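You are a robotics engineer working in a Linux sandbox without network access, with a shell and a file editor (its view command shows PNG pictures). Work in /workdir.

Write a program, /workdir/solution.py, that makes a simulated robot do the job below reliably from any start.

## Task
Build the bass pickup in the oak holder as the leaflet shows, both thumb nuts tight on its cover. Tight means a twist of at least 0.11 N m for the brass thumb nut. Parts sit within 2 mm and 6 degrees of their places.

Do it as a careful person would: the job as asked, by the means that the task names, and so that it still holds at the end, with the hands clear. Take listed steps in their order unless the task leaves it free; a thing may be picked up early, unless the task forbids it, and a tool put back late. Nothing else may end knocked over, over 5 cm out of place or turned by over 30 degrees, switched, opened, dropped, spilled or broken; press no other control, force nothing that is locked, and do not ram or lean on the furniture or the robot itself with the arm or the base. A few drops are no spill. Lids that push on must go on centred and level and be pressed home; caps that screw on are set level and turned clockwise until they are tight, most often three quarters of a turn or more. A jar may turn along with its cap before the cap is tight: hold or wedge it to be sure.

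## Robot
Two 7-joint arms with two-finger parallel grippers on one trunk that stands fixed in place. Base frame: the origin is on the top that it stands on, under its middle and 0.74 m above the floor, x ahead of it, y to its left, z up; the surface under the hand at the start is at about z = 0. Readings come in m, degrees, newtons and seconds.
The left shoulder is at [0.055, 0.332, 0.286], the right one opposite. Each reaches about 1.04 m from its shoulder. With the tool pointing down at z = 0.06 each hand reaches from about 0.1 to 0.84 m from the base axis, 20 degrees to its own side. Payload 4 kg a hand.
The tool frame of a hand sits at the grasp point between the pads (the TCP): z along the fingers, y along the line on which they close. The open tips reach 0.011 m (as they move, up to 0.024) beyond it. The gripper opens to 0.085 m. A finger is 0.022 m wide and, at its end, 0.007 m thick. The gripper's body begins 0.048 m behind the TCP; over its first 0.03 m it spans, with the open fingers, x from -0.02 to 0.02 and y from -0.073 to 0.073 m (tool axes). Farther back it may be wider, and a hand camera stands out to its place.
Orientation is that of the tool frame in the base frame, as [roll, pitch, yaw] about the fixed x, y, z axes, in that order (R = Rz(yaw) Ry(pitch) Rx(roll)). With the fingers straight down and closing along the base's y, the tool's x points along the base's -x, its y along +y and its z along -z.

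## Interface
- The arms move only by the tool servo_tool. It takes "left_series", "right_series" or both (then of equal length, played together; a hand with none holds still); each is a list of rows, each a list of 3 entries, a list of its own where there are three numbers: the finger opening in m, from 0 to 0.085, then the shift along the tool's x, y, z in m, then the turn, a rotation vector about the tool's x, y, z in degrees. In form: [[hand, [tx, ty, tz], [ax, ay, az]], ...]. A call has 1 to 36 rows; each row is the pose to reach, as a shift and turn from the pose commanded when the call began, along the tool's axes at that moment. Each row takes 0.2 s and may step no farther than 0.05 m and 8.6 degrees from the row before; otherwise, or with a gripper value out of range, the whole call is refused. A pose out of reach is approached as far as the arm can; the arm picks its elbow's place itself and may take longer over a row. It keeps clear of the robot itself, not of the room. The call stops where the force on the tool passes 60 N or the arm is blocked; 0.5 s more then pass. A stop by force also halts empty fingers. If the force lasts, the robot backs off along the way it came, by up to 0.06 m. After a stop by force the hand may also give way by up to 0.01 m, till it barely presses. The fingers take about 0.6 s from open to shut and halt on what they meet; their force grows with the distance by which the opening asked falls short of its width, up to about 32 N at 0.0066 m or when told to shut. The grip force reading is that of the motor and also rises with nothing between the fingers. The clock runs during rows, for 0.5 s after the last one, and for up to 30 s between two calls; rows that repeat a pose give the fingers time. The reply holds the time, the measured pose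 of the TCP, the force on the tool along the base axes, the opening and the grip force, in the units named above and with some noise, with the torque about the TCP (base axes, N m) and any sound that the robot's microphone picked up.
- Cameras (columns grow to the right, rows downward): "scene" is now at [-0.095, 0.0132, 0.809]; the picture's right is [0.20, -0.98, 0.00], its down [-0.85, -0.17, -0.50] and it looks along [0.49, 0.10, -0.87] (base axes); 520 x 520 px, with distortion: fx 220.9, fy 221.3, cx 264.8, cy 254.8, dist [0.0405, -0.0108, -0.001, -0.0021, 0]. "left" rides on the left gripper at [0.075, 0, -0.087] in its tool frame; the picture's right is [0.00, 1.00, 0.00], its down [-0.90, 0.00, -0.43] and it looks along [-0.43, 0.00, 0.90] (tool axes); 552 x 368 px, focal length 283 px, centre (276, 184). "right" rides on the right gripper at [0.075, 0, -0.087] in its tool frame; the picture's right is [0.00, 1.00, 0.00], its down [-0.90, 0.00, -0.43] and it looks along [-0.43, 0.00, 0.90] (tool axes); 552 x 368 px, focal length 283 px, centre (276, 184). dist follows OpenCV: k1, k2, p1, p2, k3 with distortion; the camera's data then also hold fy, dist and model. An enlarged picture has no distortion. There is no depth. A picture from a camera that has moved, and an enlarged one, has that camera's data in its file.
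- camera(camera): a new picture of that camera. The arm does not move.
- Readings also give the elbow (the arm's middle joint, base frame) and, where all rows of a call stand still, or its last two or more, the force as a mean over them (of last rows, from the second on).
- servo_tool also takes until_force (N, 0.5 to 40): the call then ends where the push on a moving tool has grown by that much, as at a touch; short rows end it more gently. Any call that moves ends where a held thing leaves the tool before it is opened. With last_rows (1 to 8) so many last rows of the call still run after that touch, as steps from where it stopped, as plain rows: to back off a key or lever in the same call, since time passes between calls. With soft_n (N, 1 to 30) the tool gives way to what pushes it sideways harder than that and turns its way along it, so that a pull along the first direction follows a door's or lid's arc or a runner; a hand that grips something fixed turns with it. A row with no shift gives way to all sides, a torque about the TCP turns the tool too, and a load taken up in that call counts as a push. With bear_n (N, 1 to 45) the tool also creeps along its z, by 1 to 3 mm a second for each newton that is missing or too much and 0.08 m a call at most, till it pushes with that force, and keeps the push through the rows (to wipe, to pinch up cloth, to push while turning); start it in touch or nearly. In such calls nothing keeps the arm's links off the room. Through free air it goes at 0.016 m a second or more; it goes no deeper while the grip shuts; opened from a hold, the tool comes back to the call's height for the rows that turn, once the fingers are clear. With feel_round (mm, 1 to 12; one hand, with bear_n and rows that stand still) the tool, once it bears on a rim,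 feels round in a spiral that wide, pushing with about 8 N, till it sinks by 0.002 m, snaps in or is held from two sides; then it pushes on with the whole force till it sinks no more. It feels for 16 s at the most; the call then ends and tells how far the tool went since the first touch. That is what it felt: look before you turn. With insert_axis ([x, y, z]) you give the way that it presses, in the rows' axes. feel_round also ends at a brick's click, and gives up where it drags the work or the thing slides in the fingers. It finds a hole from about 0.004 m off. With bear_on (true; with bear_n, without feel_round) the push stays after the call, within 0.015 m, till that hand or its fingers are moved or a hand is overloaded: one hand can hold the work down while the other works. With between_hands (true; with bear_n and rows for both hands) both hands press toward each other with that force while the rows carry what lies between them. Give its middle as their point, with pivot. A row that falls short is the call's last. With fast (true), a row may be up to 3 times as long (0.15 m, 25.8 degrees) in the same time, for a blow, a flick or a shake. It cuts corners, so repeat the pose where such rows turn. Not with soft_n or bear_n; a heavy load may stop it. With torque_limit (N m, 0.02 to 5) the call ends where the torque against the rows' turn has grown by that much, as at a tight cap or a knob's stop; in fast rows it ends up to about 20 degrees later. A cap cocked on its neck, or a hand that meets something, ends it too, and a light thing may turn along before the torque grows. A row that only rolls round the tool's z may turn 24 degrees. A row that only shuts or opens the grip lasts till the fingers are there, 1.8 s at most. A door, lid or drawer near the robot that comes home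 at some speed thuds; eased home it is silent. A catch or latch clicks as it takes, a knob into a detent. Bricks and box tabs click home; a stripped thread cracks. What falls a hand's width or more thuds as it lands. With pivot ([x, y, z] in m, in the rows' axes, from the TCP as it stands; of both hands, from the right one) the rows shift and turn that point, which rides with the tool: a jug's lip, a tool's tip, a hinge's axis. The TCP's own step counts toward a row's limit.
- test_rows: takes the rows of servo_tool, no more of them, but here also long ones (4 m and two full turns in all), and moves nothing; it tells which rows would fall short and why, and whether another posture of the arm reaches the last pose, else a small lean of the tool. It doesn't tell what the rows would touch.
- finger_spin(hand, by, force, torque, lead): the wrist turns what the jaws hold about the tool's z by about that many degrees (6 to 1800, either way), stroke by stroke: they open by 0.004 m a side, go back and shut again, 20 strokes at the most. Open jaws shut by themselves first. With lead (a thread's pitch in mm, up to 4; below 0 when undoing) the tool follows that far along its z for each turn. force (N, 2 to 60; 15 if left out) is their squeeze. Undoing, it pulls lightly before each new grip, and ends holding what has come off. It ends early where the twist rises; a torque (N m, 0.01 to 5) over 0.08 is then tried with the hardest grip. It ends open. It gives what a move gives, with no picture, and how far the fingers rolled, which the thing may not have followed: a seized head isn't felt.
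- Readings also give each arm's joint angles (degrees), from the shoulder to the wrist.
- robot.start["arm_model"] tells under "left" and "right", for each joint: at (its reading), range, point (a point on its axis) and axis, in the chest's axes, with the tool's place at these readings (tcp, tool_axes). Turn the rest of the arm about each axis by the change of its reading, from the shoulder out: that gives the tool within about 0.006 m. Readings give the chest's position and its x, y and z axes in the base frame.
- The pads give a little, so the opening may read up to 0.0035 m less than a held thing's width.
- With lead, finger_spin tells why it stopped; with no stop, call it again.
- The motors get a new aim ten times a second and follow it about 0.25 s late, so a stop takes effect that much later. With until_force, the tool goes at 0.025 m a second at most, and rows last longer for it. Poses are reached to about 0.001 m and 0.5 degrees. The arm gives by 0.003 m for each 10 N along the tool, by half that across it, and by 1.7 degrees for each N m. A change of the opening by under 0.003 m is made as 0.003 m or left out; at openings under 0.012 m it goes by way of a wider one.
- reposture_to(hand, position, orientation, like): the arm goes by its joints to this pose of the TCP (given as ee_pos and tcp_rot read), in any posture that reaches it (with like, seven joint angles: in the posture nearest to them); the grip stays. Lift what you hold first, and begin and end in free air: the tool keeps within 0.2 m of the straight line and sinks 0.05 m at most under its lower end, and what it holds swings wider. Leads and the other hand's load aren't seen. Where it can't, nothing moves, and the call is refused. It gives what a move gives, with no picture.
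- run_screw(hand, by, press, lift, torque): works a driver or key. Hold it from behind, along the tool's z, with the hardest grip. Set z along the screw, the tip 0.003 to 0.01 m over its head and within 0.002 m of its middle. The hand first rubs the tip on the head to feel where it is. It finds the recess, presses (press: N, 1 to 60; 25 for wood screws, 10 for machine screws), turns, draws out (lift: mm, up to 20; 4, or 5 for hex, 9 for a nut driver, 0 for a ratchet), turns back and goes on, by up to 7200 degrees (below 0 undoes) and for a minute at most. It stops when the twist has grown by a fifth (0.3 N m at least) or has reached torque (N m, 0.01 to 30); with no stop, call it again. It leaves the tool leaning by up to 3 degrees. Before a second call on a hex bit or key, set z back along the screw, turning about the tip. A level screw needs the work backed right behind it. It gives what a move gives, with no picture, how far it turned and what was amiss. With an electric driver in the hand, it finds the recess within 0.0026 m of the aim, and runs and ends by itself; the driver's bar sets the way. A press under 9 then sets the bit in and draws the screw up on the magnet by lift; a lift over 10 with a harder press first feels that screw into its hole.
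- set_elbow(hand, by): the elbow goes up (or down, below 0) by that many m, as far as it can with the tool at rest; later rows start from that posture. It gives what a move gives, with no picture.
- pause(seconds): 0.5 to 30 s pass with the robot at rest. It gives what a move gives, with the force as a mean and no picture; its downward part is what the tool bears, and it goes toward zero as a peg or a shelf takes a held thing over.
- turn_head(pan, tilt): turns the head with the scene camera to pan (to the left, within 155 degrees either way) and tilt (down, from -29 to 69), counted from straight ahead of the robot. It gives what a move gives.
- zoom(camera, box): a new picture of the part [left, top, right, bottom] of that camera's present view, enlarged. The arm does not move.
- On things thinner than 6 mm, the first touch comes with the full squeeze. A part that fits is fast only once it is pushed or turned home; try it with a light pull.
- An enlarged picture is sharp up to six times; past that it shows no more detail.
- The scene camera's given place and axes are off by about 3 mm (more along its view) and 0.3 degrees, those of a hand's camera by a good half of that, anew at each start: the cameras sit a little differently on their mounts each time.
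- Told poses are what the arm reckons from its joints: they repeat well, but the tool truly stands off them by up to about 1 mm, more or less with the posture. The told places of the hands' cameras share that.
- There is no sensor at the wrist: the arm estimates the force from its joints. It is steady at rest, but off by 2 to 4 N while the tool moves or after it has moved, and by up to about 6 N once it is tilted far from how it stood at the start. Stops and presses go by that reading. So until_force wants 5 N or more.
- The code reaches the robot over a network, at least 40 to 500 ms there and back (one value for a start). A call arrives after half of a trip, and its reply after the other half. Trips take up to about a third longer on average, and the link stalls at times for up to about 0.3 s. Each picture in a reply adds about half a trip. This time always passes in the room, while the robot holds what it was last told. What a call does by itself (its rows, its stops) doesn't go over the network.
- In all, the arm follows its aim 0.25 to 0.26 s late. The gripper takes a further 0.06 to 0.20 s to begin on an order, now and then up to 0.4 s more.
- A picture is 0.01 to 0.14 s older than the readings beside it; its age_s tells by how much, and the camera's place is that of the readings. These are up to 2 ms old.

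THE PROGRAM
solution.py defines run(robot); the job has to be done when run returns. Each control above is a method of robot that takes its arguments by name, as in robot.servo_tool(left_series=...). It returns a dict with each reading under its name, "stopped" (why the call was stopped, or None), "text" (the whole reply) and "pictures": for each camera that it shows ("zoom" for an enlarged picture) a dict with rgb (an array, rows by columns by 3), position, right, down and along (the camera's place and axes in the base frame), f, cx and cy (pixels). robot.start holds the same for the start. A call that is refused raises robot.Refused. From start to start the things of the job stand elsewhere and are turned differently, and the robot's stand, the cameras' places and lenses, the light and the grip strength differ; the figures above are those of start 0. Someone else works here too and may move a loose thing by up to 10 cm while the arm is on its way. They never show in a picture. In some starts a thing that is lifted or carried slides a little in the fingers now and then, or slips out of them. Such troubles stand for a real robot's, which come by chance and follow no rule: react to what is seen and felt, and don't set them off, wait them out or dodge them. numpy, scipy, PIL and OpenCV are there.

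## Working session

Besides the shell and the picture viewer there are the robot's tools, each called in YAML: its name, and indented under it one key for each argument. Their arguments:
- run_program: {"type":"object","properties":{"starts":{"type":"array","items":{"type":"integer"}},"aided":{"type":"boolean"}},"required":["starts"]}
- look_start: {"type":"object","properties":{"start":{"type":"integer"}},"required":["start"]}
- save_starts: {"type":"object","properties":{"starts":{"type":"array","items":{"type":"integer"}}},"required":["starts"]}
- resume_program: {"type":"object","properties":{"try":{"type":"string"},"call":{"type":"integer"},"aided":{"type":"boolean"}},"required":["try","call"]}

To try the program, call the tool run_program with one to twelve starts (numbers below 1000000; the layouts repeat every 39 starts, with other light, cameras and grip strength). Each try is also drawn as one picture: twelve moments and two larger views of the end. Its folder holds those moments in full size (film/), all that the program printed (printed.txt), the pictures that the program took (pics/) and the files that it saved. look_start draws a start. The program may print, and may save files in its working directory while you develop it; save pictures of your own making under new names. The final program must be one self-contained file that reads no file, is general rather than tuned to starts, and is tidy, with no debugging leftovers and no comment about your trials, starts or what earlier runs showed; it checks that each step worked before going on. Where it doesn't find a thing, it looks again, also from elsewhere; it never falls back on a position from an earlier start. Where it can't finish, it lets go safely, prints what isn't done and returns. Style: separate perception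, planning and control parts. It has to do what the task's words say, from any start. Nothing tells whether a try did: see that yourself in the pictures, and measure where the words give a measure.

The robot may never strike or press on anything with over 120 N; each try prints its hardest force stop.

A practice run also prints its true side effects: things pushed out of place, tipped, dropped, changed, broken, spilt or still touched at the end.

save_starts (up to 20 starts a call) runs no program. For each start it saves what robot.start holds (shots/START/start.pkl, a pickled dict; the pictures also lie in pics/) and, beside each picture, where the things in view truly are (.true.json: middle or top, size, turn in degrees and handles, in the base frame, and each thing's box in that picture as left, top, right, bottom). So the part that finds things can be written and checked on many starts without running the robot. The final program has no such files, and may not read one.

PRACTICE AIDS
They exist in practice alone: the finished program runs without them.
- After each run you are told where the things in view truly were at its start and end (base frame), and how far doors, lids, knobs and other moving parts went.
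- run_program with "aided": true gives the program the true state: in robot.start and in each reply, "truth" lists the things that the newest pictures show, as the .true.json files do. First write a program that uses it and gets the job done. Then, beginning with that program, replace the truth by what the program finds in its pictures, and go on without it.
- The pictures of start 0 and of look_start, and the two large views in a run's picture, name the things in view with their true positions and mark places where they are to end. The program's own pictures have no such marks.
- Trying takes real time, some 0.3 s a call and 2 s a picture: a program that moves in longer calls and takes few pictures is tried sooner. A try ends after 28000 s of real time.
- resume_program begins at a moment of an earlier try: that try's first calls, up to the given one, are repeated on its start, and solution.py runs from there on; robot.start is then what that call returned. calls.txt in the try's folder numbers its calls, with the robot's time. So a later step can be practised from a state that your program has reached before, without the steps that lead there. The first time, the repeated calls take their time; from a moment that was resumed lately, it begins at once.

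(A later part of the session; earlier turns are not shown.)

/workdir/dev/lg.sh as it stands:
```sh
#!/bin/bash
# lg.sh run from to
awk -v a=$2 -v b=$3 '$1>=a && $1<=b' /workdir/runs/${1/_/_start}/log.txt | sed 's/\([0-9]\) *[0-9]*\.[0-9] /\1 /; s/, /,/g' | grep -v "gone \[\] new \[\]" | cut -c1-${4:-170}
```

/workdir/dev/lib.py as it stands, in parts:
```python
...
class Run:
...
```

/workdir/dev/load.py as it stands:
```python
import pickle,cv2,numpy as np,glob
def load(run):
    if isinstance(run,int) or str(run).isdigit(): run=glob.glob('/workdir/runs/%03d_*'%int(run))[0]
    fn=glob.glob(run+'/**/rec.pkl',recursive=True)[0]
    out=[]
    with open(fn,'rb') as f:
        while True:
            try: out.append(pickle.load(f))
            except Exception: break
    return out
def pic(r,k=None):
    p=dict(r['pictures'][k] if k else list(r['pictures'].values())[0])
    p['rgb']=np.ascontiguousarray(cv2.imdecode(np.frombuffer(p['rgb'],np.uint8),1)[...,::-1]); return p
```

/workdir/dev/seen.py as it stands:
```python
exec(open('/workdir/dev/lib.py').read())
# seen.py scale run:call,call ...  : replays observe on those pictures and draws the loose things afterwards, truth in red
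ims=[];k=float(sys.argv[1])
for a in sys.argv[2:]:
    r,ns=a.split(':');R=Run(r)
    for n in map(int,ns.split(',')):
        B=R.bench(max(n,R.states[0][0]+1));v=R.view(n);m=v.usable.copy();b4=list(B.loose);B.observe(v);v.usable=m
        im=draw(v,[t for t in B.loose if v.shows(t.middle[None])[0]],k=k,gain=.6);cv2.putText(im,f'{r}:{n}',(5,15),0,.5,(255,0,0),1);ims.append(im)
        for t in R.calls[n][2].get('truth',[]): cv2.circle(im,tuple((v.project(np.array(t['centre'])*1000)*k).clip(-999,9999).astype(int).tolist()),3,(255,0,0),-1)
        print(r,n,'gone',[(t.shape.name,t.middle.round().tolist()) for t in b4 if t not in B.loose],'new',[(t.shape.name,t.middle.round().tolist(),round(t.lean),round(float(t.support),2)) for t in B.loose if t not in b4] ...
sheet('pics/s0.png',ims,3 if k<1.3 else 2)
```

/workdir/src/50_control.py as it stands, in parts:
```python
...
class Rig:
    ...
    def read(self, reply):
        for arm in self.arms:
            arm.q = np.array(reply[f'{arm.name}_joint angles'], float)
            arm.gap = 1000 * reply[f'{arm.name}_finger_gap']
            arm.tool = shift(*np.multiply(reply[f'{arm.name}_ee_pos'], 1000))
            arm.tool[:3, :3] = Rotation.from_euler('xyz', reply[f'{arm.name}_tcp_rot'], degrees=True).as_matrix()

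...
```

run_program:
  starts: [78,79,80,81,82,84,85,86,87,89,90,113]

```text
start 78: the program ran to its end; ended at 1525 s after 528 calls; force stops 0; side effects: none; picture: runs/040_start78/film.png
truly, at the start (base frame, m): pickup base plate middle [0.435, 0.107, 0.019], turned -110.0 degrees; bar magnet middle [0.21, 0.035, 0.003], turned -63.0 degrees; wound coil middle [0.139, 0.186, 0.007], turned -84.0 degrees; bar magnet middle [0.535, -0.226, 0.003], turned 123.0 degrees; wound coil middle [0.541, 0.365, 0.007], turned -73.0 degrees; steel pole middle [0.353, 0.367, 0.01], turned 124.0 degrees; steel pole middle [0.229, -0.016, 0.005], turned -155.0 degrees; steel pole middle [0.407, 0.223, 0.01], turned 45.0 degrees; steel pole middle [0.224, 0.171, 0.01], turned 97.0 degrees; steel pole middle [0.469, -0.044, 0.01], turned -91.0 degrees; steel pole middle [0.394, 0.364, 0.01], turned -124.0 degrees; steel pole middle [0.329, 0.238, 0.01], turned 164.0 degrees; steel pole middle [0.239, 0.141, 0.01], turned 56.0 degrees; steel pole middle [0.173, 0.38, 0.01], turned -134.0 degrees; steel pole middle [0.373, 0.29, 0.01], turned 69.0 degrees; pickup cover middle [0.402, -0.153, 0.012], turned -40.0 degrees
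truly, at the end (base frame, m): pickup base plate middle [0.334, 0.078, 0.035], turned -90.0 degrees; bar magnet middle [0.346, 0.078, 0.024], turned -90.0 degrees; wound coil middle [0.322, 0.077, 0.035], turned 90.0 degrees; wound coil middle [0.346, 0.077, 0.035], turned -91.0 degrees; steel pole middle [0.322, 0.077, 0.037], turned 97.0 degrees; steel pole middle [0.323, 0.095, 0.037], turned 180.0 degrees; steel pole middle [0.347, 0.095, 0.037], turned 34.0 degrees; steel pole middle [0.346, 0.059, 0.037], turned 66.0 degrees; steel pole middle [0.347, 0.113, 0.037], turned -56.0 degrees; steel pole middle [0.322, 0.06, 0.037], turned -169.0 degrees; steel pole middle [0.346, 0.077, 0.037], turned 146.0 degrees; steel pole middle [0.346, 0.041, 0.037], turned -13.0 degrees; steel pole middle [0.323, 0.113, 0.037], turned -175.0 degrees; steel pole middle [0.322, 0.041, 0.037], turned 55.0 degrees; pickup cover middle [0.334, 0.077, 0.033], turned -91.0 degrees; brass thumb nut middle [0.334, 0.142, 0.051], turned -89.0 degrees
The pickup is built and both thumb nuts are tight.
setbacks: 2
real time 1343 cpu 146

start 79: the program ran to its end; ended at 1413 s after 468 calls; force stops 0; side effects: none; picture: runs/040_start79/film.png
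truly, at the start (base frame, m): pickup base plate middle [0.118, -0.078, 0.019], turned 90.0 degrees; bar magnet middle [0.474, -0.067, 0.003], turned -96.0 degrees; wound coil middle [0.444, 0.084, 0.007], turned 32.0 degrees; bar magnet middle [0.532, -0.18, 0.003], turned -107.0 degrees; wound coil middle [0.415, 0.235, 0.007], turned -102.0 degrees; steel pole middle [0.159, 0.261, 0.01], turned 158.0 degrees; steel pole middle [0.462, 0.247, 0.01], turned 123.0 degrees; steel pole middle [0.263, 0.081, 0.01], turned 129.0 degrees; steel pole middle [0.503, 0.331, 0.01], turned 3.0 degrees; steel pole middle [0.258, 0.135, 0.01], turned 126.0 degrees; steel pole middle [0.346, 0.302, 0.01], turned 114.0 degrees; steel pole middle [0.291, -0.031, 0.01], turned -112.0 degrees; steel pole middle [0.179, 0.046, 0.01], turned -135.0 degrees; steel pole middle [0.162, 0.185, 0.01], turned 67.0 degrees; steel pole middle [0.353, 0.238, 0.01], turned 151.0 degrees; pickup cover middle [0.298, -0.138, 0.012], turned -112.0 degrees
truly, at the end (base frame, m): pickup base plate middle [0.334, 0.078, 0.035], turned 90.0 degrees; bar magnet middle [0.347, 0.077, 0.024], turned -90.0 degrees; wound coil middle [0.347, 0.077, 0.035], turned 90.0 degrees; bar magnet middle [0.323, 0.077, 0.024], turned -89.0 degrees; wound coil middle [0.323, 0.077, 0.035], turned -90.0 degrees; steel pole middle [0.322, 0.113, 0.037], turned 147.0 degrees; steel pole middle [0.323, 0.041, 0.037], turned 96.0 degrees; steel pole middle [0.347, 0.041, 0.037], turned -150.0 degrees; steel pole middle [0.323, 0.077, 0.037], turned -10.0 degrees; steel pole middle [0.347, 0.059, 0.037], turned 107.0 degrees; steel pole middle [0.323, 0.059, 0.037], turned 101.0 degrees; steel pole middle [0.347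, 0.077, 0.037], turned -103.0 degrees; steel pole middle [0.347, 0.095, 0.037], turned -125.0 degrees; steel pole middle [0.322, 0.095, 0.037], turned -35.0 degrees; steel pole middle [0.346, 0.113, 0.037], turned 140.0 degrees; pickup cover middle [0.335, 0.077, 0.033], turned -90.0 degrees
The pickup is built and both thumb nuts are tight.
setbacks: 0
real time 1186 cpu 93

start 80: the program ran to its end; ended at 1537 s after 516 calls; force stops 0; side effects: none; picture: runs/040_start80/film.png
truly, at the start (base frame, m): pickup base plate middle [0.436, -0.105, 0.019], turned 111.0 degrees; bar magnet middle [0.448, 0.124, 0.003], turned 164.0 degrees; wound coil middle [0.426, 0.051, 0.007], turned 156.0 degrees; bar magnet middle [0.48, -0.255, 0.003], turned 18.0 degrees; wound coil middle [0.48, 0.373, 0.007], turned -138.0 degrees; steel pole middle [0.423, 0.253, 0.01], turned -176.0 degrees; steel pole middle [0.336, 0.315, 0.01], turned 94.0 degrees; steel pole middle [0.19, 0.232, 0.01], turned -170.0 degrees; steel pole middle [0.381, 0.188, 0.01], turned 85.0 degrees; steel pole middle [0.246, 0.101, 0.01], turned -161.0 degrees; steel pole middle [0.451, 0.142, 0.005], turned 162.0 degrees; steel pole middle [0.249, 0.07, 0.01], turned -102.0 degrees; steel pole middle [0.368, 0.327, 0.01], turned 39.0 degrees; steel pole middle [0.337, 0.219, 0.01], turned -156.0 degrees; pickup cover middle [0.245, -0.157, 0.012], turned -102.0 degrees; brass thumb nut middle [0.21, 0.128, 0.006], turned 141.0 degrees
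truly, at the end (base frame, m): pickup base plate middle [0.334, 0.078, 0.035], turned 90.0 degrees; bar magnet middle [0.322, 0.077, 0.024], turned 90.0 degrees; wound coil middle [0.346, 0.077, 0.035], turned 90.0 degrees; wound coil middle [0.322, 0.078, 0.035], turned 90.0 degrees; steel pole middle [0.322, 0.042, 0.037], turned 169.0 degrees; steel pole middle [0.323, 0.06, 0.037], turned 101.0 degrees; steel pole middle [0.323, 0.096, 0.037], turned -103.0 degrees; steel pole middle [0.347, 0.078, 0.037], turned 71.0 degrees; steel pole middle [0.346, 0.06, 0.037], turned -147.0 degrees; steel pole middle [0.323, 0.114, 0.037], turned 10.0 degrees; steel pole middle [0.346, 0.042, 0.037], turned -147.0 degrees; steel pole middle [0.323, 0.078, 0.037], turned 25.0 degrees; steel pole middle [0.347, 0.096, 0.037], turned -169.0 degrees; steel pole middle [0.347, 0.114, 0.037], turned 77.0 degrees; pickup cover middle [0.334, 0.077, 0.033], turned -90.0 degrees; brass thumb nut middle [0.333, 0.014, 0.051], turned -77.0 degrees
The pickup is built and both thumb nuts are tight.
setbacks: 4
real time 1425 cpu 126

start 81: the program ran to its end; ended at 1537 s after 482 calls; force stops 0; side effects: none; picture: runs/040_start81/film.png
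truly, at the start (base frame, m): pickup base plate middle [0.133, 0.059, 0.019], turned -133.0 degrees; bar magnet middle [0.438, 0.047, 0.003], turned 22.0 degrees; wound coil middle [0.388, 0.427, 0.007], turned -87.0 degrees; bar magnet middle [0.429, -0.058, 0.003], turned 37.0 degrees; wound coil middle [0.481, 0.467, 0.007], turned -55.0 degrees; steel pole middle [0.438, 0.198, 0.01], turned 177.0 degrees; steel pole middle [0.232, 0.28, 0.01], turned 52.0 degrees; steel pole middle [0.284, 0.489, 0.01], turned -82.0 degrees; steel pole middle [0.369, 0.304, 0.01], turned 143.0 degrees; steel pole middle [0.333, 0.379, 0.01], turned -7.0 degrees; steel pole middle [0.193, 0.22, 0.01], turned 63.0 degrees; steel pole middle [0.395, 0.118, 0.01], turned -77.0 degrees; steel pole middle [0.188, 0.359, 0.01], turned 152.0 degrees; steel pole middle [0.325, 0.321, 0.01], turned 144.0 degrees; steel pole middle [0.277, 0.123, 0.01], turned 152.0 degrees; pickup cover middle [0.307, -0.034, 0.012], turned -83.0 degrees
truly, at the end (base frame, m): pickup base plate middle [0.334, 0.177, 0.035], turned -90.0 degrees; bar magnet middle [0.346, 0.177, 0.024], turned 91.0 degrees; wound coil middle [0.346, 0.177, 0.035], turned -89.0 degrees; wound coil middle [0.323, 0.177, 0.035], turned -90.0 degrees; steel pole middle [0.347, 0.177, 0.037], turned 169.0 degrees; steel pole middle [0.322, 0.213, 0.037], turned 79.0 degrees; steel pole middle [0.322, 0.195, 0.037], turned -101.0 degrees; steel pole middle [0.346, 0.195, 0.037], turned -165.0 degrees; steel pole middle [0.323, 0.141, 0.037], turned -20.0 degrees; steel pole middle [0.323, 0.159, 0.037], turned 104.0 degrees; steel pole middle [0.347, 0.159, 0.037], turned -5.0 degrees; steel pole middle [0.322, 0.177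, 0.037], turned -82.0 degrees; steel pole middle [0.346, 0.213, 0.037], turned 119.0 degrees; steel pole middle [0.347, 0.141, 0.037], turned -123.0 degrees; pickup cover middle [0.335, 0.176, 0.033], turned -90.0 degrees; brass thumb nut middle [0.334, 0.113, 0.051], turned 13.0 degrees
The pickup is built and both thumb nuts are tight.
setbacks: 1
real time 1333 cpu 119

start 82: the program ran to its end; ended at 1373 s after 507 calls; force stops 0; side effects: none; picture: runs/040_start82/film.png
truly, at the start (base frame, m): pickup base plate middle [0.181, 0.228, 0.019], turned -37.0 degrees; bar magnet middle [0.424, 0.31, 0.003], turned -120.0 degrees; wound coil middle [0.431, 0.496, 0.007], turned -175.0 degrees; bar magnet middle [0.542, 0.239, 0.003], turned -69.0 degrees; wound coil middle [0.376, 0.709, 0.007], turned -11.0 degrees; steel pole middle [0.333, 0.627, 0.01], turned 92.0 degrees; steel pole middle [0.464, 0.557, 0.01], turned -99.0 degrees; steel pole middle [0.366, 0.642, 0.01], turned 164.0 degrees; steel pole middle [0.412, 0.658, 0.01], turned 111.0 degrees; steel pole middle [0.399, 0.411, 0.01], turned -75.0 degrees; burnt valve middle [0.296, 0.049, 0.063], turned -105.0 degrees; burnt valve middle [0.296, -0.015, 0.063], turned -55.0 degrees; output valve middle [0.242, 0.049, 0.063], turned -62.0 degrees; output valve middle [0.242, -0.015, 0.063], turned -122.0 degrees; scrap tray middle [0.429, 0.019, 0.015], turned -90.0 degrees; shield can middle [0.304, -0.167, 0.101], turned -90.0 degrees
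truly, at the end (base frame, m): pickup base plate middle [0.334, 0.477, 0.035], turned 90.0 degrees; bar magnet middle [0.346, 0.477, 0.024], turned -89.0 degrees; wound coil middle [0.347, 0.477, 0.035], turned -90.0 degrees; bar magnet middle [0.322, 0.476, 0.024], turned -89.0 degrees; wound coil middle [0.323, 0.477, 0.035], turned -90.0 degrees; steel pole middle [0.323, 0.495, 0.037], turned -59.0 degrees; steel pole middle [0.347, 0.441, 0.037], turned -10.0 degrees; steel pole middle [0.323, 0.459, 0.037], turned 169.0 degrees; steel pole middle [0.347, 0.459, 0.037], turned -34.0 degrees; steel pole middle [0.323, 0.477, 0.037], turned -32.0 degrees; steel pole middle [0.347, 0.477, 0.037], turned 129.0 degrees; steel pole middle [0.322, 0.513, 0.037], turned 81.0 degrees; steel pole middle [0.347, 0.495, 0.037], turned 101.0 degrees; steel pole middle [0.347, 0.513, 0.037], turned -11.0 degrees; pickup cover middle [0.335, 0.476, 0.033], turned 90.0 degrees; brass thumb nut middle [0.334, 0.541, 0.051], turned 154.0 degrees
The pickup is built and both thumb nuts are tight.
setbacks: 2
real time 1237 cpu 141

start 84: the program ran to its end; ended at 1438 s after 504 calls; force stops 0; side effects: none; picture: runs/040_start84/film.png
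truly, at the start (base frame, m): pickup base plate middle [0.185, -0.052, 0.019], turned -115.0 degrees; bar magnet middle [0.442, 0.09, 0.003], turned -30.0 degrees; bar magnet middle [0.446, -0.055, 0.003], turned -85.0 degrees; wound coil middle [0.451, 0.204, 0.007], turned -64.0 degrees; steel pole middle [0.3, 0.274, 0.01], turned 113.0 degrees; steel pole middle [0.359, 0.418, 0.01], turned 6.0 degrees; steel pole middle [0.432, 0.355, 0.01], turned 4.0 degrees; steel pole middle [0.272, 0.155, 0.01], turned -173.0 degrees; steel pole middle [0.447, 0.408, 0.01], turned -86.0 degrees; steel pole middle [0.319, 0.347, 0.01], turned 43.0 degrees; steel pole middle [0.394, 0.407, 0.01], turned -26.0 degrees; steel pole middle [0.202, 0.251, 0.01], turned 156.0 degrees; steel pole middle [0.389, 0.265, 0.01], turned 46.0 degrees; pickup cover middle [0.367, -0.058, 0.012], turned 86.0 degrees; brass thumb nut middle [0.417, 0.321, 0.006], turned 62.0 degrees; pole block middle [0.259, 0.392, 0.006], turned -90.0 degrees
truly, at the end (base frame, m): pickup base plate middle [0.335, 0.176, 0.035], turned -90.0 degrees; bar magnet middle [0.346, 0.176, 0.024], turned 90.0 degrees; wound coil middle [0.323, 0.176, 0.035], turned -90.0 degrees; bar magnet middle [0.323, 0.176, 0.024], turned -90.0 degrees; wound coil middle [0.347, 0.176, 0.035], turned -90.0 degrees; steel pole middle [0.323, 0.194, 0.037], turned -118.0 degrees; steel pole middle [0.323, 0.212, 0.037], turned 101.0 degrees; steel pole middle [0.323, 0.14, 0.037], turned -12.0 degrees; steel pole middle [0.346, 0.194, 0.037], turned -11.0 degrees; steel pole middle [0.347, 0.14, 0.037], turned 111.0 degrees; steel pole middle [0.323, 0.158, 0.037], turned -101.0 degrees; steel pole middle [0.346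, 0.176, 0.037], turned -7.0 degrees; steel pole middle [0.347, 0.212, 0.037], turned -33.0 degrees; steel pole middle [0.323, 0.176, 0.037], turned -163.0 degrees; steel pole middle [0.347, 0.158, 0.037], turned -40.0 degrees; pickup cover middle [0.334, 0.176, 0.033], turned 89.0 degrees
The pickup is built and both thumb nuts are tight.
setbacks: 1
real time 1244 cpu 123

start 85: the program ran to its end; ended at 1436 s after 502 calls; force stops 0; side effects: none; picture: runs/040_start85/film.png
truly, at the start (base frame, m): pickup base plate middle [0.239, 0.078, 0.019], turned 88.0 degrees; bar magnet middle [0.206, 0.272, 0.003], turned -6.0 degrees; wound coil middle [0.434, 0.356, 0.007], turned 86.0 degrees; bar magnet middle [0.423, 0.147, 0.003], turned -116.0 degrees; wound coil middle [0.167, 0.379, 0.007], turned -51.0 degrees; steel pole middle [0.431, 0.268, 0.01], turned -96.0 degrees; steel pole middle [0.324, 0.546, 0.01], turned 19.0 degrees; steel pole middle [0.36, 0.509, 0.01], turned -124.0 degrees; steel pole middle [0.43, 0.46, 0.01], turned 139.0 degrees; steel pole middle [0.26, 0.212, 0.01], turned 43.0 degrees; steel pole middle [0.365, 0.407, 0.01], turned 148.0 degrees; pickup cover middle [0.359, -0.023, 0.012], turned 173.0 degrees; brass thumb nut middle [0.058, 0.161, 0.006], turned 12.0 degrees; brass thumb nut middle [0.447, 0.074, 0.006], turned 139.0 degrees; burnt valve middle [0.296, -0.151, 0.063], turned -105.0 degrees; output valve middle [0.242, -0.151, 0.063], turned -62.0 degrees
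truly, at the end (base frame, m): pickup base plate middle [0.334, 0.277, 0.035], turned 90.0 degrees; wound coil middle [0.346, 0.276, 0.035], turned 90.0 degrees; bar magnet middle [0.322, 0.277, 0.024], turned -90.0 degrees; wound coil middle [0.323, 0.276, 0.035], turned 90.0 degrees; steel pole middle [0.323, 0.294, 0.037], turned -95.0 degrees; steel pole middle [0.347, 0.241, 0.037], turned -153.0 degrees; steel pole middle [0.347, 0.313, 0.037], turned 11.0 degrees; steel pole middle [0.323, 0.313, 0.037], turned 34.0 degrees; steel pole middle [0.346, 0.295, 0.037], turned -145.0 degrees; steel pole middle [0.346, 0.277, 0.037], turned 124.0 degrees; steel pole middle [0.323, 0.277, 0.037], turned -22.0 degrees; steel pole middle [0.323, 0.241, 0.037], turned 101.0 degrees; steel pole middle [0.347, 0.259, 0.037], turned 131.0 degrees; pickup cover middle [0.335, 0.276, 0.033], turned -90.0 degrees; brass thumb nut middle [0.334, 0.341, 0.051], turned 140.0 degrees; brass thumb nut middle [0.334, 0.213, 0.051], turned -6.0 degrees
The pickup is built and both thumb nuts are tight.
setbacks: 1
real time 1330 cpu 128

start 86: the program ran to its end; ended at 1351 s after 503 calls; force stops 0; side effects: none; picture: runs/040_start86/film.png
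truly, at the start (base frame, m): pickup base plate middle [0.248, 0.319, 0.019], turned 113.0 degrees; bar magnet middle [0.247, 0.459, 0.003], turned -65.0 degrees; wound coil middle [0.24, 0.574, 0.007], turned 15.0 degrees; bar magnet middle [0.485, 0.21, 0.003], turned 47.0 degrees; wound coil middle [0.064, 0.634, 0.007], turned 111.0 degrees; steel pole middle [0.401, 0.555, 0.01], turned -152.0 degrees; steel pole middle [0.141, 0.528, 0.01], turned -55.0 degrees; steel pole middle [0.464, 0.509, 0.01], turned -69.0 degrees; steel pole middle [0.369, 0.726, 0.01], turned 2.0 degrees; steel pole middle [0.408, 0.353, 0.01], turned -170.0 degrees; steel pole middle [0.495, 0.543, 0.01], turned 59.0 degrees; steel pole middle [0.116, 0.715, 0.01], turned -95.0 degrees; steel pole middle [0.474, 0.589, 0.01], turned 44.0 degrees; steel pole middle [0.163, 0.766, 0.01], turned -135.0 degrees; steel pole middle [0.148, 0.559, 0.01], turned 80.0 degrees; pickup cover middle [0.462, 0.4, 0.012], turned -86.0 degrees
truly, at the end (base frame, m): pickup base plate middle [0.334, 0.477, 0.035], turned -90.0 degrees; bar magnet middle [0.346, 0.477, 0.024], turned -90.0 degrees; wound coil middle [0.346, 0.476, 0.035], turned 90.0 degrees; bar magnet middle [0.322, 0.476, 0.024], turned 90.0 degrees; wound coil middle [0.322, 0.476, 0.035], turned 90.0 degrees; steel pole middle [0.346, 0.44, 0.037], turned 125.0 degrees; steel pole middle [0.322, 0.513, 0.037], turned -30.0 degrees; steel pole middle [0.346, 0.458, 0.037], turned -79.0 degrees; steel pole middle [0.322, 0.44, 0.037], turned -32.0 degrees; steel pole middle [0.346, 0.476, 0.037], turned -149.0 degrees; steel pole middle [0.346, 0.494, 0.037], turned 126.0 degrees; steel pole middle [0.322, 0.459, 0.037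], turned -123.0 degrees; steel pole middle [0.346, 0.512, 0.037], turned 11.0 degrees; steel pole middle [0.322, 0.477, 0.037], turned -168.0 degrees; steel pole middle [0.322, 0.495, 0.037], turned 57.0 degrees; pickup cover middle [0.334, 0.476, 0.033], turned -90.0 degrees
The pickup is built and both thumb nuts are tight.
setbacks: 1
real time 1255 cpu 139

start 87: the program ran to its end; ended at 1511 s after 497 calls; force stops 0; side effects: none; picture: runs/040_start87/film.png
truly, at the start (base frame, m): pickup base plate middle [0.178, -0.206, 0.019], turned 7.0 degrees; bar magnet middle [0.433, 0.016, 0.003], turned 114.0 degrees; wound coil middle [0.405, 0.268, 0.007], turned -86.0 degrees; bar magnet middle [0.435, -0.167, 0.003], turned -99.0 degrees; wound coil middle [0.456, 0.143, 0.007], turned -111.0 degrees; steel pole middle [0.359, 0.361, 0.01], turned -18.0 degrees; steel pole middle [0.43, -0.013, 0.01], turned 58.0 degrees; steel pole middle [0.484, 0.048, 0.01], turned -141.0 degrees; steel pole middle [0.32, 0.23, 0.01], turned -161.0 degrees; pickup cover middle [0.347, -0.175, 0.012], turned 90.0 degrees; brass thumb nut middle [0.409, -0.098, 0.006], turned 155.0 degrees; burnt valve middle [0.296, -0.351, 0.063], turned -105.0 degrees; pickup leaflet middle [0.618, 0.077, 0.133], turned -90.0 degrees; scrap tray middle [0.429, -0.381, 0.015], turned -90.0 degrees; burnt valve middle [0.296, -0.415, 0.063], turned -55.0 degrees; output valve middle [0.242, -0.351, 0.063], turned -62.0 degrees
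truly, at the end (base frame, m): pickup base plate middle [0.334, 0.077, 0.035], turned 90.0 degrees; bar magnet middle [0.322, 0.077, 0.024], turned -90.0 degrees; wound coil middle [0.346, 0.077, 0.035], turned -90.0 degrees; bar magnet middle [0.346, 0.077, 0.024], turned -90.0 degrees; wound coil middle [0.322, 0.077, 0.035], turned -90.0 degrees; steel pole middle [0.346, 0.113, 0.037], turned -53.0 degrees; steel pole middle [0.322, 0.077, 0.037], turned -147.0 degrees; steel pole middle [0.345, 0.041, 0.037], turned 124.0 degrees; steel pole middle [0.322, 0.059, 0.037], turned 124.0 degrees; steel pole middle [0.346, 0.095, 0.037], turned -79.0 degrees; steel pole middle [0.322, 0.041, 0.037], turned -11.0 degrees; steel pole middle [0.322, 0.095, 0.037], turned -103.0 degrees; steel pole middle [0.346, 0.059, 0.037], turned -124.0 degrees; steel pole middle [0.346, 0.077, 0.037], turned 145.0 degrees; steel pole middle [0.322, 0.113, 0.037], turned 146.0 degrees; pickup cover middle [0.334, 0.076, 0.033], turned 90.0 degrees
The pickup is built and both thumb nuts are tight.
setbacks: 3
real time 1323 cpu 129

start 89: the program ran to its end; ended at 1396 s after 492 calls; force stops 0; side effects: none; picture: runs/040_start89/film.png
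truly, at the start (base frame, m): pickup base plate middle [0.19, 0.003, 0.019], turned -97.0 degrees; bar magnet middle [0.317, -0.057, 0.003], turned -110.0 degrees; bar magnet middle [0.416, 0.061, 0.003], turned 126.0 degrees; wound coil middle [0.483, 0.558, 0.007], turned -44.0 degrees; steel pole middle [0.437, 0.407, 0.01], turned -42.0 degrees; steel pole middle [0.379, 0.439, 0.01], turned -164.0 degrees; steel pole middle [0.319, 0.438, 0.01], turned -81.0 degrees; steel pole middle [0.399, 0.408, 0.01], turned 150.0 degrees; pickup cover middle [0.447, 0.229, 0.012], turned 115.0 degrees; brass thumb nut middle [0.253, 0.156, 0.006], turned -123.0 degrees; brass thumb nut middle [0.341, 0.024, 0.006], turned -156.0 degrees; burnt valve middle [0.296, -0.151, 0.063], turned -105.0 degrees; output valve middle [0.242, -0.151, 0.063], turned -62.0 degrees; pole block middle [0.259, 0.492, 0.006], turned -90.0 degrees; pickup leaflet middle [0.618, 0.277, 0.133], turned -90.0 degrees; burnt valve middle [0.296, -0.215, 0.063], turned -55.0 degrees
truly, at the end (base frame, m): pickup base plate middle [0.334, 0.277, 0.035], turned -90.0 degrees; wound coil middle [0.322, 0.278, 0.035], turned 90.0 degrees; wound coil middle [0.346, 0.278, 0.035], turned -90.0 degrees; steel pole middle [0.322, 0.278, 0.037], turned -168.0 degrees; steel pole middle [0.346, 0.314, 0.037], turned -58.0 degrees; steel pole middle [0.346, 0.278, 0.037], turned -57.0 degrees; steel pole middle [0.346, 0.296, 0.037], turned 178.0 degrees; steel pole middle [0.346, 0.26, 0.037], turned -79.0 degrees; steel pole middle [0.346, 0.242, 0.037], turned 44.0 degrees; steel pole middle [0.323, 0.314, 0.037], turned 56.0 degrees; steel pole middle [0.322, 0.296, 0.037], turned 123.0 degrees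; pickup cover middle [0.334, 0.277, 0.033], turned 90.0 degrees; brass thumb nut middle [0.334, 0.341, 0.051], turned -145.0 degrees
The pickup is built and both thumb nuts are tight.
setbacks: 1
real time 1318 cpu 126

start 90: the program ran to its end; ended at 1457 s after 523 calls; force stops 0; side effects: none; picture: runs/040_start90/film.png
truly, at the start (base frame, m): pickup base plate middle [0.161, 0.113, 0.019], turned 88.0 degrees; bar magnet middle [0.476, 0.368, 0.003], turned 82.0 degrees; wound coil middle [0.061, 0.478, 0.007], turned -85.0 degrees; bar magnet middle [0.404, 0.116, 0.003], turned 68.0 degrees; wound coil middle [0.402, 0.448, 0.007], turned -89.0 degrees; steel pole middle [0.323, 0.504, 0.01], turned -146.0 degrees; steel pole middle [0.452, 0.291, 0.01], turned 150.0 degrees; steel pole middle [0.447, 0.205, 0.01], turned -122.0 degrees; steel pole middle [0.442, 0.57, 0.01], turned -77.0 degrees; steel pole middle [0.253, 0.388, 0.01], turned -67.0 degrees; steel pole middle [0.449, 0.249, 0.01], turned -158.0 degrees; steel pole middle [0.452, 0.341, 0.005], turned 84.0 degrees; pickup cover middle [0.291, 0.031, 0.012], turned 80.0 degrees; brass thumb nut middle [0.269, 0.162, 0.006], turned -161.0 degrees; brass thumb nut middle [0.39, 0.22, 0.006], turned -113.0 degrees; burnt valve middle [0.296, -0.151, 0.063], turned -105.0 degrees
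truly, at the end (base frame, m): pickup base plate middle [0.334, 0.277, 0.035], turned 90.0 degrees; bar magnet middle [0.322, 0.277, 0.024], turned 90.0 degrees; wound coil middle [0.323, 0.277, 0.035], turned -90.0 degrees; bar magnet middle [0.346, 0.277, 0.024], turned 90.0 degrees; wound coil middle [0.347, 0.276, 0.035], turned -90.0 degrees; steel pole middle [0.347, 0.295, 0.037], turned -167.0 degrees; steel pole middle [0.347, 0.241, 0.037], turned 101.0 degrees; steel pole middle [0.323, 0.277, 0.037], turned -168.0 degrees; steel pole middle [0.346, 0.277, 0.037], turned -124.0 degrees; steel pole middle [0.347, 0.313, 0.037], turned -103.0 degrees; steel pole middle [0.323, 0.259, 0.037], turned -57.0 degrees; steel pole middle [0.347, 0.259, 0.037], turned -159.0 degrees; steel pole middle [0.323, 0.295, 0.037], turned -146.0 degrees; steel pole middle [0.322, 0.313, 0.037], turned -139.0 degrees; pickup cover middle [0.335, 0.276, 0.033], turned 90.0 degrees; brass thumb nut middle [0.334, 0.341, 0.051], turned -169.0 degrees
The pickup is built and both thumb nuts are tight.
setbacks: 2
real time 1358 cpu 139

start 113: the program ran to its end; ended at 1217 s after 493 calls; force stops 0; side effects: none; picture: runs/040_start113/film.png
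truly, at the start (base frame, m): pickup base plate middle [0.372, -0.011, 0.019], turned -5.0 degrees; bar magnet middle [0.556, -0.119, 0.003], turned 142.0 degrees; wound coil middle [0.131, 0.195, 0.007], turned 144.0 degrees; bar magnet middle [0.188, 0.054, 0.003], turned 97.0 degrees; wound coil middle [0.37, 0.415, 0.007], turned -130.0 degrees; steel pole middle [0.248, 0.158, 0.01], turned 89.0 degrees; steel pole middle [0.218, 0.284, 0.01], turned 148.0 degrees; steel pole middle [0.577, 0.422, 0.01], turned -106.0 degrees; steel pole middle [0.258, 0.001, 0.01], turned -165.0 degrees; steel pole middle [0.248, 0.267, 0.01], turned 125.0 degrees; steel pole middle [0.264, 0.226, 0.01], turned 65.0 degrees; steel pole middle [0.364, 0.319, 0.01], turned 24.0 degrees; steel pole middle [0.415, 0.295, 0.01], turned -121.0 degrees; steel pole middle [0.333, 0.334, 0.01], turned 17.0 degrees; pickup cover middle [0.429, 0.176, 0.012], turned 98.0 degrees; brass thumb nut middle [0.102, 0.087, 0.006], turned -135.0 degrees
truly, at the end (base frame, m): pickup base plate middle [0.335, 0.177, 0.035], turned 90.0 degrees; wound coil middle [0.347, 0.176, 0.035], turned 90.0 degrees; bar magnet middle [0.347, 0.177, 0.024], turned 90.0 degrees; wound coil middle [0.323, 0.176, 0.035], turned 89.0 degrees; steel pole middle [0.347, 0.14, 0.037], turned 11.0 degrees; steel pole middle [0.054, 0.405, 0.01], turned -121.0 degrees; steel pole middle [0.322, 0.176, 0.037], turned 146.0 degrees; steel pole middle [0.323, 0.194, 0.037], turned 80.0 degrees; steel pole middle [0.322, 0.158, 0.037], turned 108.0 degrees; steel pole middle [0.322, 0.14, 0.037], turned 125.0 degrees; steel pole middle [0.347, 0.176, 0.037], turned -11.0 degrees; steel pole middle [0.347,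 0.158, 0.037], turned -144.0 degrees; steel pole middle [0.347, 0.194, 0.037], turned 3.0 degrees; pickup cover middle [0.429, 0.176, 0.012], turned 98.0 degrees; brass thumb nut middle [0.102, 0.087, 0.006], turned -135.0 degrees; brass thumb nut middle [0.456, 0.327, 0.006], turned -20.0 degrees
Giving up: the near pole 5 could not be put in: the fingers did not get hold of the pole.
Not done: near pole 5, cover, right thumb nut, left thumb nut.
setbacks: 12
real time 1057 cpu 236
```

```bash
cd /workdir && grep SETBACK runs/040_start*/log.txt | grep -v start113 | sed 's/runs.040_start//;s/.log.txt//' | cut -c1-130; dev/lg.sh 040_113 318 400 150 | grep -v "register\|remeasure\|held\|attempt" | head -40
```

```text
78:  86  71.1 !! SETBACK far coil the fingers did not get hold of the coil
78: 139  85.0 !! SETBACK near coil the coil has slipped out of the fingers
80:  53  44.6 !! SETBACK far magnet the magnet has slipped out of the fingers
80:  62  51.2 !! SETBACK far magnet the magnet has slipped out of the fingers
80:  92  60.4 !! SETBACK near magnet the right arm was stopped on its way
80:  92  60.4 !! SETBACK near magnet the magnet has slipped out of the fingers
81: 112  56.9 !! SETBACK near coil the fingers did not get hold of the coil
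82: 309 118.6 !! SETBACK near pole 5 the left arm was stopped on its way
82: 309 118.6 !! SETBACK near pole 5 the pole has slipped out of the fingers
84:  87  59.9 !! SETBACK far coil the fingers did not get hold of the coil
85: 279  95.7 !! SETBACK near pole 4 the pole has gone from its place
86: 314 118.8 !! SETBACK near pole 4 the pole has gone from its place
87:  53  42.9 !! SETBACK far magnet the left arm was stopped on its way
87:  53  42.9 !! SETBACK far magnet the magnet has slipped out of the fingers
87: 117  64.9 !! SETBACK far coil the coil has slipped out of the fingers
89: 135  73.8 !! SETBACK near coil the fingers did not get hold of the coil
90: 282 109.7 !! SETBACK near pole 4 the pole has gone from its place
90: 324 124.0 !! SETBACK near pole 5 the fingers did not get hold of the pole
 318 lower 0.2 err [-0.4  0.3] z 66.3
 318 insert near pole 4 True
 322 inspect True [-0.0,-0.5,-0.0,0.5,-0.0,-0.0] s1.08
 324 look_at [[133.5,436.9,8.0]] -> view
 324 observe gone [] new ['pole@[55.6,405.1,9.5] h-0 up1.00 s0.80']
 324 fetching [pole@[55.6,405.1,9.5] h-0 up1.00 s0.80,Move(left [75.5,409.4,23.7] tilt57 yaw-168 gap14 c26.6)]
 328 fetching [pole@[55.3,404.5,9.5] h0 up1.00 s0.90,Move(left [75.2,408.8,23.7] tilt57 yaw-168 gap14 c24.6)]
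 330 lower 4.6 err [3.7 1.3] z 28.3
 332 !! SETBACK near pole 5 the fingers did not get hold of the pole
 334 look_at [[55.3,404.5,9.5],210] -> view
 334 observe gone [] new ['pole@[55.3,404.8,9.5] h-0 up1.00 s0.72']
 335 fetching [pole@[55.3,404.8,9.5] h-0 up1.00 s0.72,Move(left [75.1,409.0,23.7] tilt57 yaw-168 gap14 c24.7)]
 337 fetching [pole@[55.8,404.6,9.5] h0 up1.00 s0.98,Move(left [75.7,408.9,23.7] tilt57 yaw-168 gap14 c24.5)]
 339 lower 3.6 err [2.7 0.6] z 27.3
 341 !! SETBACK near pole 5 the fingers did not get hold of the pole
 343 look_at [[55.8,404.6,9.5],210] -> view
 343 observe gone [] new ['pole@[55.4,404.7,9.5] h0 up1.00 s0.76']
 344 fetching [pole@[55.4,404.7,9.5] h0 up1.00 s0.76,Move(left [75.2,408.9,23.7] tilt57 yaw-168 gap14 c24.7)]
 346 fetching [pole@[55.7,404.4,9.5] h0 up1.00 s0.94,Move(left [75.6,408.7,23.7] tilt57 yaw-168 gap14 c24.6)]
 348 lower 4.1 err [3.3 0.6] z 27.8
 350 !! SETBACK near pole 5 the fingers did not get hold of the pole
 352 look_at [[55.7,404.4,9.5],210] -> view
 352 observe gone [] new ['pole@[55.1,404.3,9.5] h0 up1.00 s0.80']
 355 look_at [[173.4,356.8,8.0]] -> view
 357 look_at [[52.8,-3.0,8.0]] -> view
 357 fetching [pole@[55.1,404.3,9.5] h0 up1.00 s0.80,Move(left [74.6,410.0,23.7] tilt57 yaw-164 gap14 c27.6)]
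 360 fetching [pole@[55.6,404.7,9.5] h0 up1.00 s0.88,Move(left [75.5,409.0,23.7] tilt57 yaw-168 gap14 c24.6)]
 362 fetching [pole@[55.4,404.6,9.5] h0 up1.00 s0.94,Move(left [75.2,408.9,23.7] tilt57 yaw-168 gap14 c24.6)]
 364 lower 4.6 err [4.1 0.9] z 28.3
 366 !! SETBACK near pole 5 the fingers did not get hold of the pole
 368 look_at [[55.4,404.6,9.5],210] -> view
 368 observe gone [] new ['pole@[55.5,404.7,9.5] h-0 up1.00 s0.84']
 371 look_at [[73.2,277.0,8.0]] -> view
 374 look_at [[213.5,436.8,8.0]] -> view
 374 fetching [pole@[55.5,404.7,9.5] h-0 up1.00 s0.84,Move(left [75.4,408.9,23.7] tilt57 yaw-168 gap14 c26.6)]
 378 fetching [pole@[55.3,404.4,9.5] h0 up1.00 s0.90,Move(left [75.1,408.8,23.7] tilt57 yaw-168 gap14 c24.7)]
 380 lower 3.7 err [3.1 0.8] z 27.4
 382 !! SETBACK near pole 5 the fingers did not get hold of the pole
 384 look_at [[55.3,404.4,9.5],210] -> view
 384 observe gone [] new ['pole@[55.1,404.8,9.5] h0 up1.00 s0.82']
```

```bash
cd /workdir && export OMP_NUM_THREADS=1 OPENBLAS_NUM_THREADS=1 && python3 - <<'EOF'
exec(open('/workdir/dev/lib.py').read())
for name,ns in (('040_113',(329,330,339,348,364)),('039_74',(7,8))):
    R=Run(name)
    for n in ns:
        nm,kw,r=R.calls[n];print(name,n,nm,r.get('stopped'),np.round(r['left_force'],1),np.round(r['left_joint angles']),'%.1f'%r['time']);
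    print(R.calls[ns[1]][2]['text'][:420])
EOF
grep -A2 "fetching" runs/040_start113/log.txt | tail -42 | grep "fetching\|lower" | cut -c1-170 | tail -14; grep "did not get hold" -B3 runs/040_start{78,81,84,89,90}/log.txt | grep -v observe | cut -c15-200
```

```text
040_113 329 servo_tool None [-0.4 -2.7  0.7] [   9.   57.   48.  125.  -14.   68. -136.] 749.2
040_113 330 servo_tool None [ 0.6 -1.1  0.8] [   4.   67.   41.  133.  -23.   50. -131.] 754.8
040_113 339 servo_tool None [-0.1 -1.4  0.5] [   4.   68.   41.  133.  -24.   50. -131.] 779.5
040_113 348 servo_tool None [-0.5 -2.4  1.2] [   4.   68.   41.  133.  -23.   50. -131.] 804.4
040_113 364 servo_tool None [ 0.4 -1.4  1.5] [  14.   78.   57.  133.  -37.   60. -111.] 850.8
time: 754.8
left_ee_pos: [0.0789, 0.4101, 0.0283]
left_tcp_rot: [-179.6, -57.0, -168.0]
left_force: [0.6, -1.1, 0.8]
left_ft_torque: [0.29, 0.25, -0.03]
left_finger_gap: 0.0147
left_gripper_force: 0.1
left_joint angles: [3.8, 67.4, 41.1, 132.6, -23.2, 50.4, -131.0]
left_elbow: [0.45, 0.311, 0.4439]
left hand out of reach, approached as far as the arm can: row 24 (row 24: the arm would meet the robot's body; short by 
039_74 7 servo_tool None [ 2.2  1.  -1.8] [  18.   70.   68.  126.  -26.   77. -117.] 629.9
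039_74 8 servo_tool None [ 3.7  1.  -1.6] [  11.   80.   58.  133.  -38.   61. -109.] 635.3
time: 635.3
left_ee_pos: [0.0732, 0.4108, 0.0242]
left_tcp_rot: [-179.9, -56.9, -163.7]
left_force: [3.7, 1.0, -1.6]
left_ft_torque: [0.05, 0.68, 0.0]
left_finger_gap: 0.0139
left_gripper_force: 0.1
left_joint angles: [11.0, 79.5, 58.1, 132.8, -38.3, 61.3, -109.2]
left_elbow: [0.4691, 0.2591, 0.357]
right_ee_pos: [0.4213, -0.3285, 1.0109]
right_tcp_rot: [0.2, -72.0, 179.8]
right_force: [-0.1, 0.2, -1.7]
right_ft_torq
 422 194.9 fetching [pole@[55.7, 404.6, 9.5] h0 up1.00 s0.96, Move(left [75.6, 408.9, 23.7] tilt57 yaw-168 gap14 c24.6)]
 424 194.9 lower 3.9 err [3.4 0.4] z 27.6
 434 202.3 fetching [pole@[55.4, 404.7, 9.5] h-0 up1.00 s0.83, Move(left [75.3, 408.8, 23.7] tilt57 yaw-168 gap14 c26.6)]
 439 205.5 fetching [pole@[55.5, 404.7, 9.5] h0 up1.00 s0.93, Move(left [75.3, 409.0, 23.7] tilt57 yaw-168 gap14 c24.7)]
 441 205.5 lower 3.7 err [2.9 0.5] z 27.4
 450 212.9 fetching [pole@[54.9, 404.8, 9.5] h0 up1.00 s0.93, Move(left [74.7, 409.1, 23.7] tilt57 yaw-168 gap14 c25.4)]
 452 215.6 fetching [pole@[55.5, 404.8, 9.5] h-0 up1.00 s0.95, Move(left [75.4, 409.0, 23.7] tilt57 yaw-168 gap14 c24.5)]
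 454 215.6 lower 4.6 err [2.8 0.8] z 28.3
 463 221.8 fetching [pole@[55.5, 404.8, 9.5] h-0 up1.00 s0.77, Move(left [75.4, 409.0, 23.7] tilt57 yaw-168 gap14 c26.3)]
 466 225.0 fetching [pole@[55.5, 404.7, 9.5] h0 up1.00 s0.90, Move(left [75.3, 409.1, 23.7] tilt57 yaw-168 gap14 c24.9)]
 468 225.0 lower 4.2 err [2.8 0.5] z 27.9
 478 231.5 fetching [pole@[55.0, 404.8, 9.5] h0 up1.00 s0.90, Move(left [74.8, 409.0, 23.7] tilt57 yaw-168 gap14 c27.5)]
 484 235.5 fetching [pole@[55.4, 404.5, 9.5] h0 up1.00 s0.92, Move(left [75.3, 408.8, 23.7] tilt57 yaw-168 gap14 c24.6)]
 486 235.5 lower 4.7 err [3.5 1. ] z 28.4
78/log.txt-  80  71.1 fetching [coil@[139.0, 185.9, 7.1] h96 up1.00 s0.83, Move(right [139.0, 185.9, 31.5] tilt0 yaw-84 gap39 c1.8)]
78/log.txt-  82  71.1 lower -0.6 err [ 0.3 -0.3] z 30.9
78/log.txt:  86  71.1 !! SETBACK far coil the fingers did not get hold of the coil

81/log.txt- 106  56.9 fetching [coil@[482.1, 468.4, 7.0] h125 up1.00 s0.80, Move(left [486.7, 461.8, 31.4] tilt0 yaw-55 gap39 c5.3)]
81/log.txt- 108  56.9 lower -0.4 err [-0.4 -0.4] z 31.0
81/log.txt: 112  56.9 !! SETBACK near coil the fingers did not get hold of the coil

84/log.txt-  81  59.9 fetching [coil@[451.1, 203.6, 7.3] h116 up1.00 s0.81, Move(right [451.1, 203.6, 31.7] tilt0 yaw116 gap39 c0.7)]
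84/log.txt-  83  59.9 lower -0.7 err [-0.2 -0.3] z 31.0
84/log.txt:  87  59.9 !! SETBACK far coil the fingers did not get hold of the coil

89/log.txt- 129  73.8 fetching [coil@[143.8, 500.2, 7.1] h123 up1.00 s0.77, Move(left [143.7, 500.4, 30.1] tilt-20 yaw123 gap39 c13.1)]
89/log.txt- 131  73.8 lower 1.2 err [-0.3 -0.2] z 31.3
89/log.txt: 135  73.8 !! SETBACK near coil the fingers did not get hold of the coil

90/log.txt- 321 124.0 fetching [pole@[20.1, 297.7, 9.5] h0 up1.00 s0.55, Move(right [8.6, 286.3, 27.0] tilt-42 yaw-135 gap25 c13.1)]
90/log.txt- 323 124.0 lower 67.7 err [-1.4 -0.9] z 94.7
90/log.txt: 324 124.0 !! SETBACK near pole 5 the fingers did not get hold of the pole
```

```bash
cd /workdir && export OMP_NUM_THREADS=1 OPENBLAS_NUM_THREADS=1 && python3 - <<'EOF'
exec(open('/workdir/dev/lib.py').read())
for name,h,ns in (('040_78','right',(82,83,84,85)),('040_81','left',(108,109,110)),('040_84','right',(83,84,85)),('040_89','left',(131,132,133)),('040_90','right',(322,323,324))):
    R=Run(name)
    for n in ns:
        nm,kw,r=R.calls[n];print(name,n,nm,r.get('stopped'),'gap %.1f F %.1f'%(1000*r[h+'_finger_gap'],r[h+'_gripper_force']),np.round(r[h+'_force'],1),'%.1f'%r['time'],'|',' '.join(l for l in r['text'].split('\n') if ':' not in l[:22])[:230])
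EOF
grep -c "get hold of the coil" runs/035_start*/log.txt | tr '\n' ' ' | sed 's/runs.035_start//g;s/.log.txt//g'; dev/lg.sh 040_90 318 345 150 | grep -v "register\|remeasure\|held\|attempt" | head -12
```

```text
040_78 82 servo_tool None gap 38.9 F 0.0 [-0.8  0.   2.3] 212.8 | right joints allow a turn about the tool's z of: [360.0, -30.0]
040_78 83 servo_tool None gap 0.0 F 24.1 [-0.7 -0.1  2.4] 214.3 | right joints allow a turn about the tool's z of: [360.0, -30.0]
040_78 84 servo_tool None gap 38.9 F 0.0 [-0.7  0.   2.4] 215.8 | right joints allow a turn about the tool's z of: [360.0, -30.0]
040_78 85 servo_tool None gap 38.9 F 0.0 [0.8 0.  0. ] 217.8 | right joints allow a turn about the tool's z of: [360.0, -30.0]
040_81 108 servo_tool None gap 39.6 F 0.0 [ 0.3 -0.6 -0.8] 291.5 | left joints allow a turn about the tool's z of: [160.0, -310.0]
040_81 109 servo_tool None gap 0.0 F 24.3 [ 0.3 -0.5 -0.6] 293.2 | left joints allow a turn about the tool's z of: [160.0, -310.0]
040_81 110 servo_tool None gap 38.9 F 0.1 [ 0.3 -0.4 -0.6] 294.9 | left joints allow a turn about the tool's z of: [160.0, -310.0]
040_84 83 servo_tool None gap 39.2 F 0.0 [-0.4  0.9 -0.3] 213.4 | right joints allow a turn about the tool's z of: [250.0, -140.0]
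040_84 84 servo_tool None gap 0.0 F 28.0 [-0.2  0.7 -0.5] 215.0 | right joints allow a turn about the tool's z of: [250.0, -140.0]
040_84 85 servo_tool None gap 38.8 F 0.0 [-0.1  1.  -0.3] 216.6 | right joints allow a turn about the tool's z of: [250.0, -140.0]
040_89 131 servo_tool None gap 39.3 F 0.1 [0.1 0.9 5.2] 311.4 | left joints allow a turn about the tool's z of: [320.0, -220.0]
040_89 132 servo_tool None gap 0.0 F 21.0 [0.  1.7 0.7] 313.1 | left joints allow a turn about the tool's z of: [320.0, -220.0]
040_89 133 servo_tool None gap 38.7 F 0.1 [0.1 1.6 0.8] 314.6 | left joints allow a turn about the tool's z of: [320.0, -220.0]
040_90 322 servo_tool None gap 25.5 F 1.8 [ 0.  -6.8  2.1] 653.7 | right joints allow a turn about the tool's z of: [10.0, 0.0]
040_90 323 servo_tool stopped in row 4 (right hand): the force on the tool changed by as much as was asked; the commanded pose now lies on the row's line, as far along as the tool got gap 25.3 F 0.4 [-1.9 -3.7  0.9] 655.0 | right joints allow a turn about the tool's z of: [10.0, 0.0] stopped in row 4 (right hand): the force on the tool changed by as much as was asked; the commanded pose now lies on the row's line, as far along as the tool got
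040_90 324 servo_tool None gap 85.3 F 0.0 [ 1.9 -1.3  2.6] 656.5 | right joints allow a turn about the tool's z of: [30.0, -20.0]
39:0 44:0 49:0 56:0 60:0 70:0 71:0 72:0 73:0 74:0 75:0 77:0  321 fetching [pole@[20.1,297.7,9.5] h0 up1.00 s0.55,Move(right [8.6,286.3,27.0] tilt-42 yaw-135 gap25 c13.1)]
 323 lower 67.7 err [-1.4 -0.9] z 94.7
 324 !! SETBACK near pole 5 the fingers did not get hold of the pole
 329 look_at [[20.1,297.7,9.5],210] -> view
 330 fetching [pole@[450.9,342.5,4.6] h174 up0.00 s0.89,Move(left [450.9,342.5,24.8] tilt0 yaw174 gap25 c1.9)]
 335 fetching [pole@[450.2,341.6,4.6] h174 up0.00 s0.82,Move(left [450.2,341.6,24.8] tilt0 yaw174 gap25 c0.0)]
 337 lower -0.4 err [-0.4  0.2] z 24.4
 339 bring [near pole 5] -> None
 339 setting_down Move(left [393.2,517.3,24.8] tilt-0 yaw180 gap21 c1.0)
 341 lower 1.4 err [-0.1  0.7] z 24.2
 344 fetching [pole@[393.0,517.7,4.6] h90 up0.00 s1.00,Move(left [406.8,517.8,26.5] tilt-38 yaw0 gap25 c9.3)]
```

```bash
cd /workdir && export OMP_NUM_THREADS=1 OPENBLAS_NUM_THREADS=1 && grep "pole@\[[12][0-9]\.[0-9], \(29\|30\)" runs/040_start90/log.txt | cut -c1-260 | head; python3 dev/seen.py 0.8 040_90:321,040_90:329
```

```text
  14   7.5 observe gone [] new ['thumb nut@[386.6, 212.7, 6.0] h-0 up1.00 s0.74', 'pole@[249.6, 379.7, 9.5] h-0 up1.00 s0.98', 'pole@[220.6, 331.9, 9.5] h0 up1.00 s0.76', 'pole@[444.3, 241.5, 9.5] h0 up1.00 s0.90', 'pole@[17.4, 290.3, 9.5] h-0 up1.00 s0.50']
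 314 120.8 fetching [pole@[20.1, 297.7, 9.5] h0 up1.00 s0.55, Move(right [8.6, 286.3, 27.0] tilt-42 yaw-135 gap25 c15.2)]
 321 124.0 fetching [pole@[20.1, 297.7, 9.5] h0 up1.00 s0.55, Move(right [8.6, 286.3, 27.0] tilt-42 yaw-135 gap25 c13.1)]Traceback (most recent call last):
  File "/workdir/dev/seen.py", line 5, in <module>
    r,ns=a.split(':');R=Run(r)
    ^^^^
ValueError: too many values to unpack (expected 2)
```

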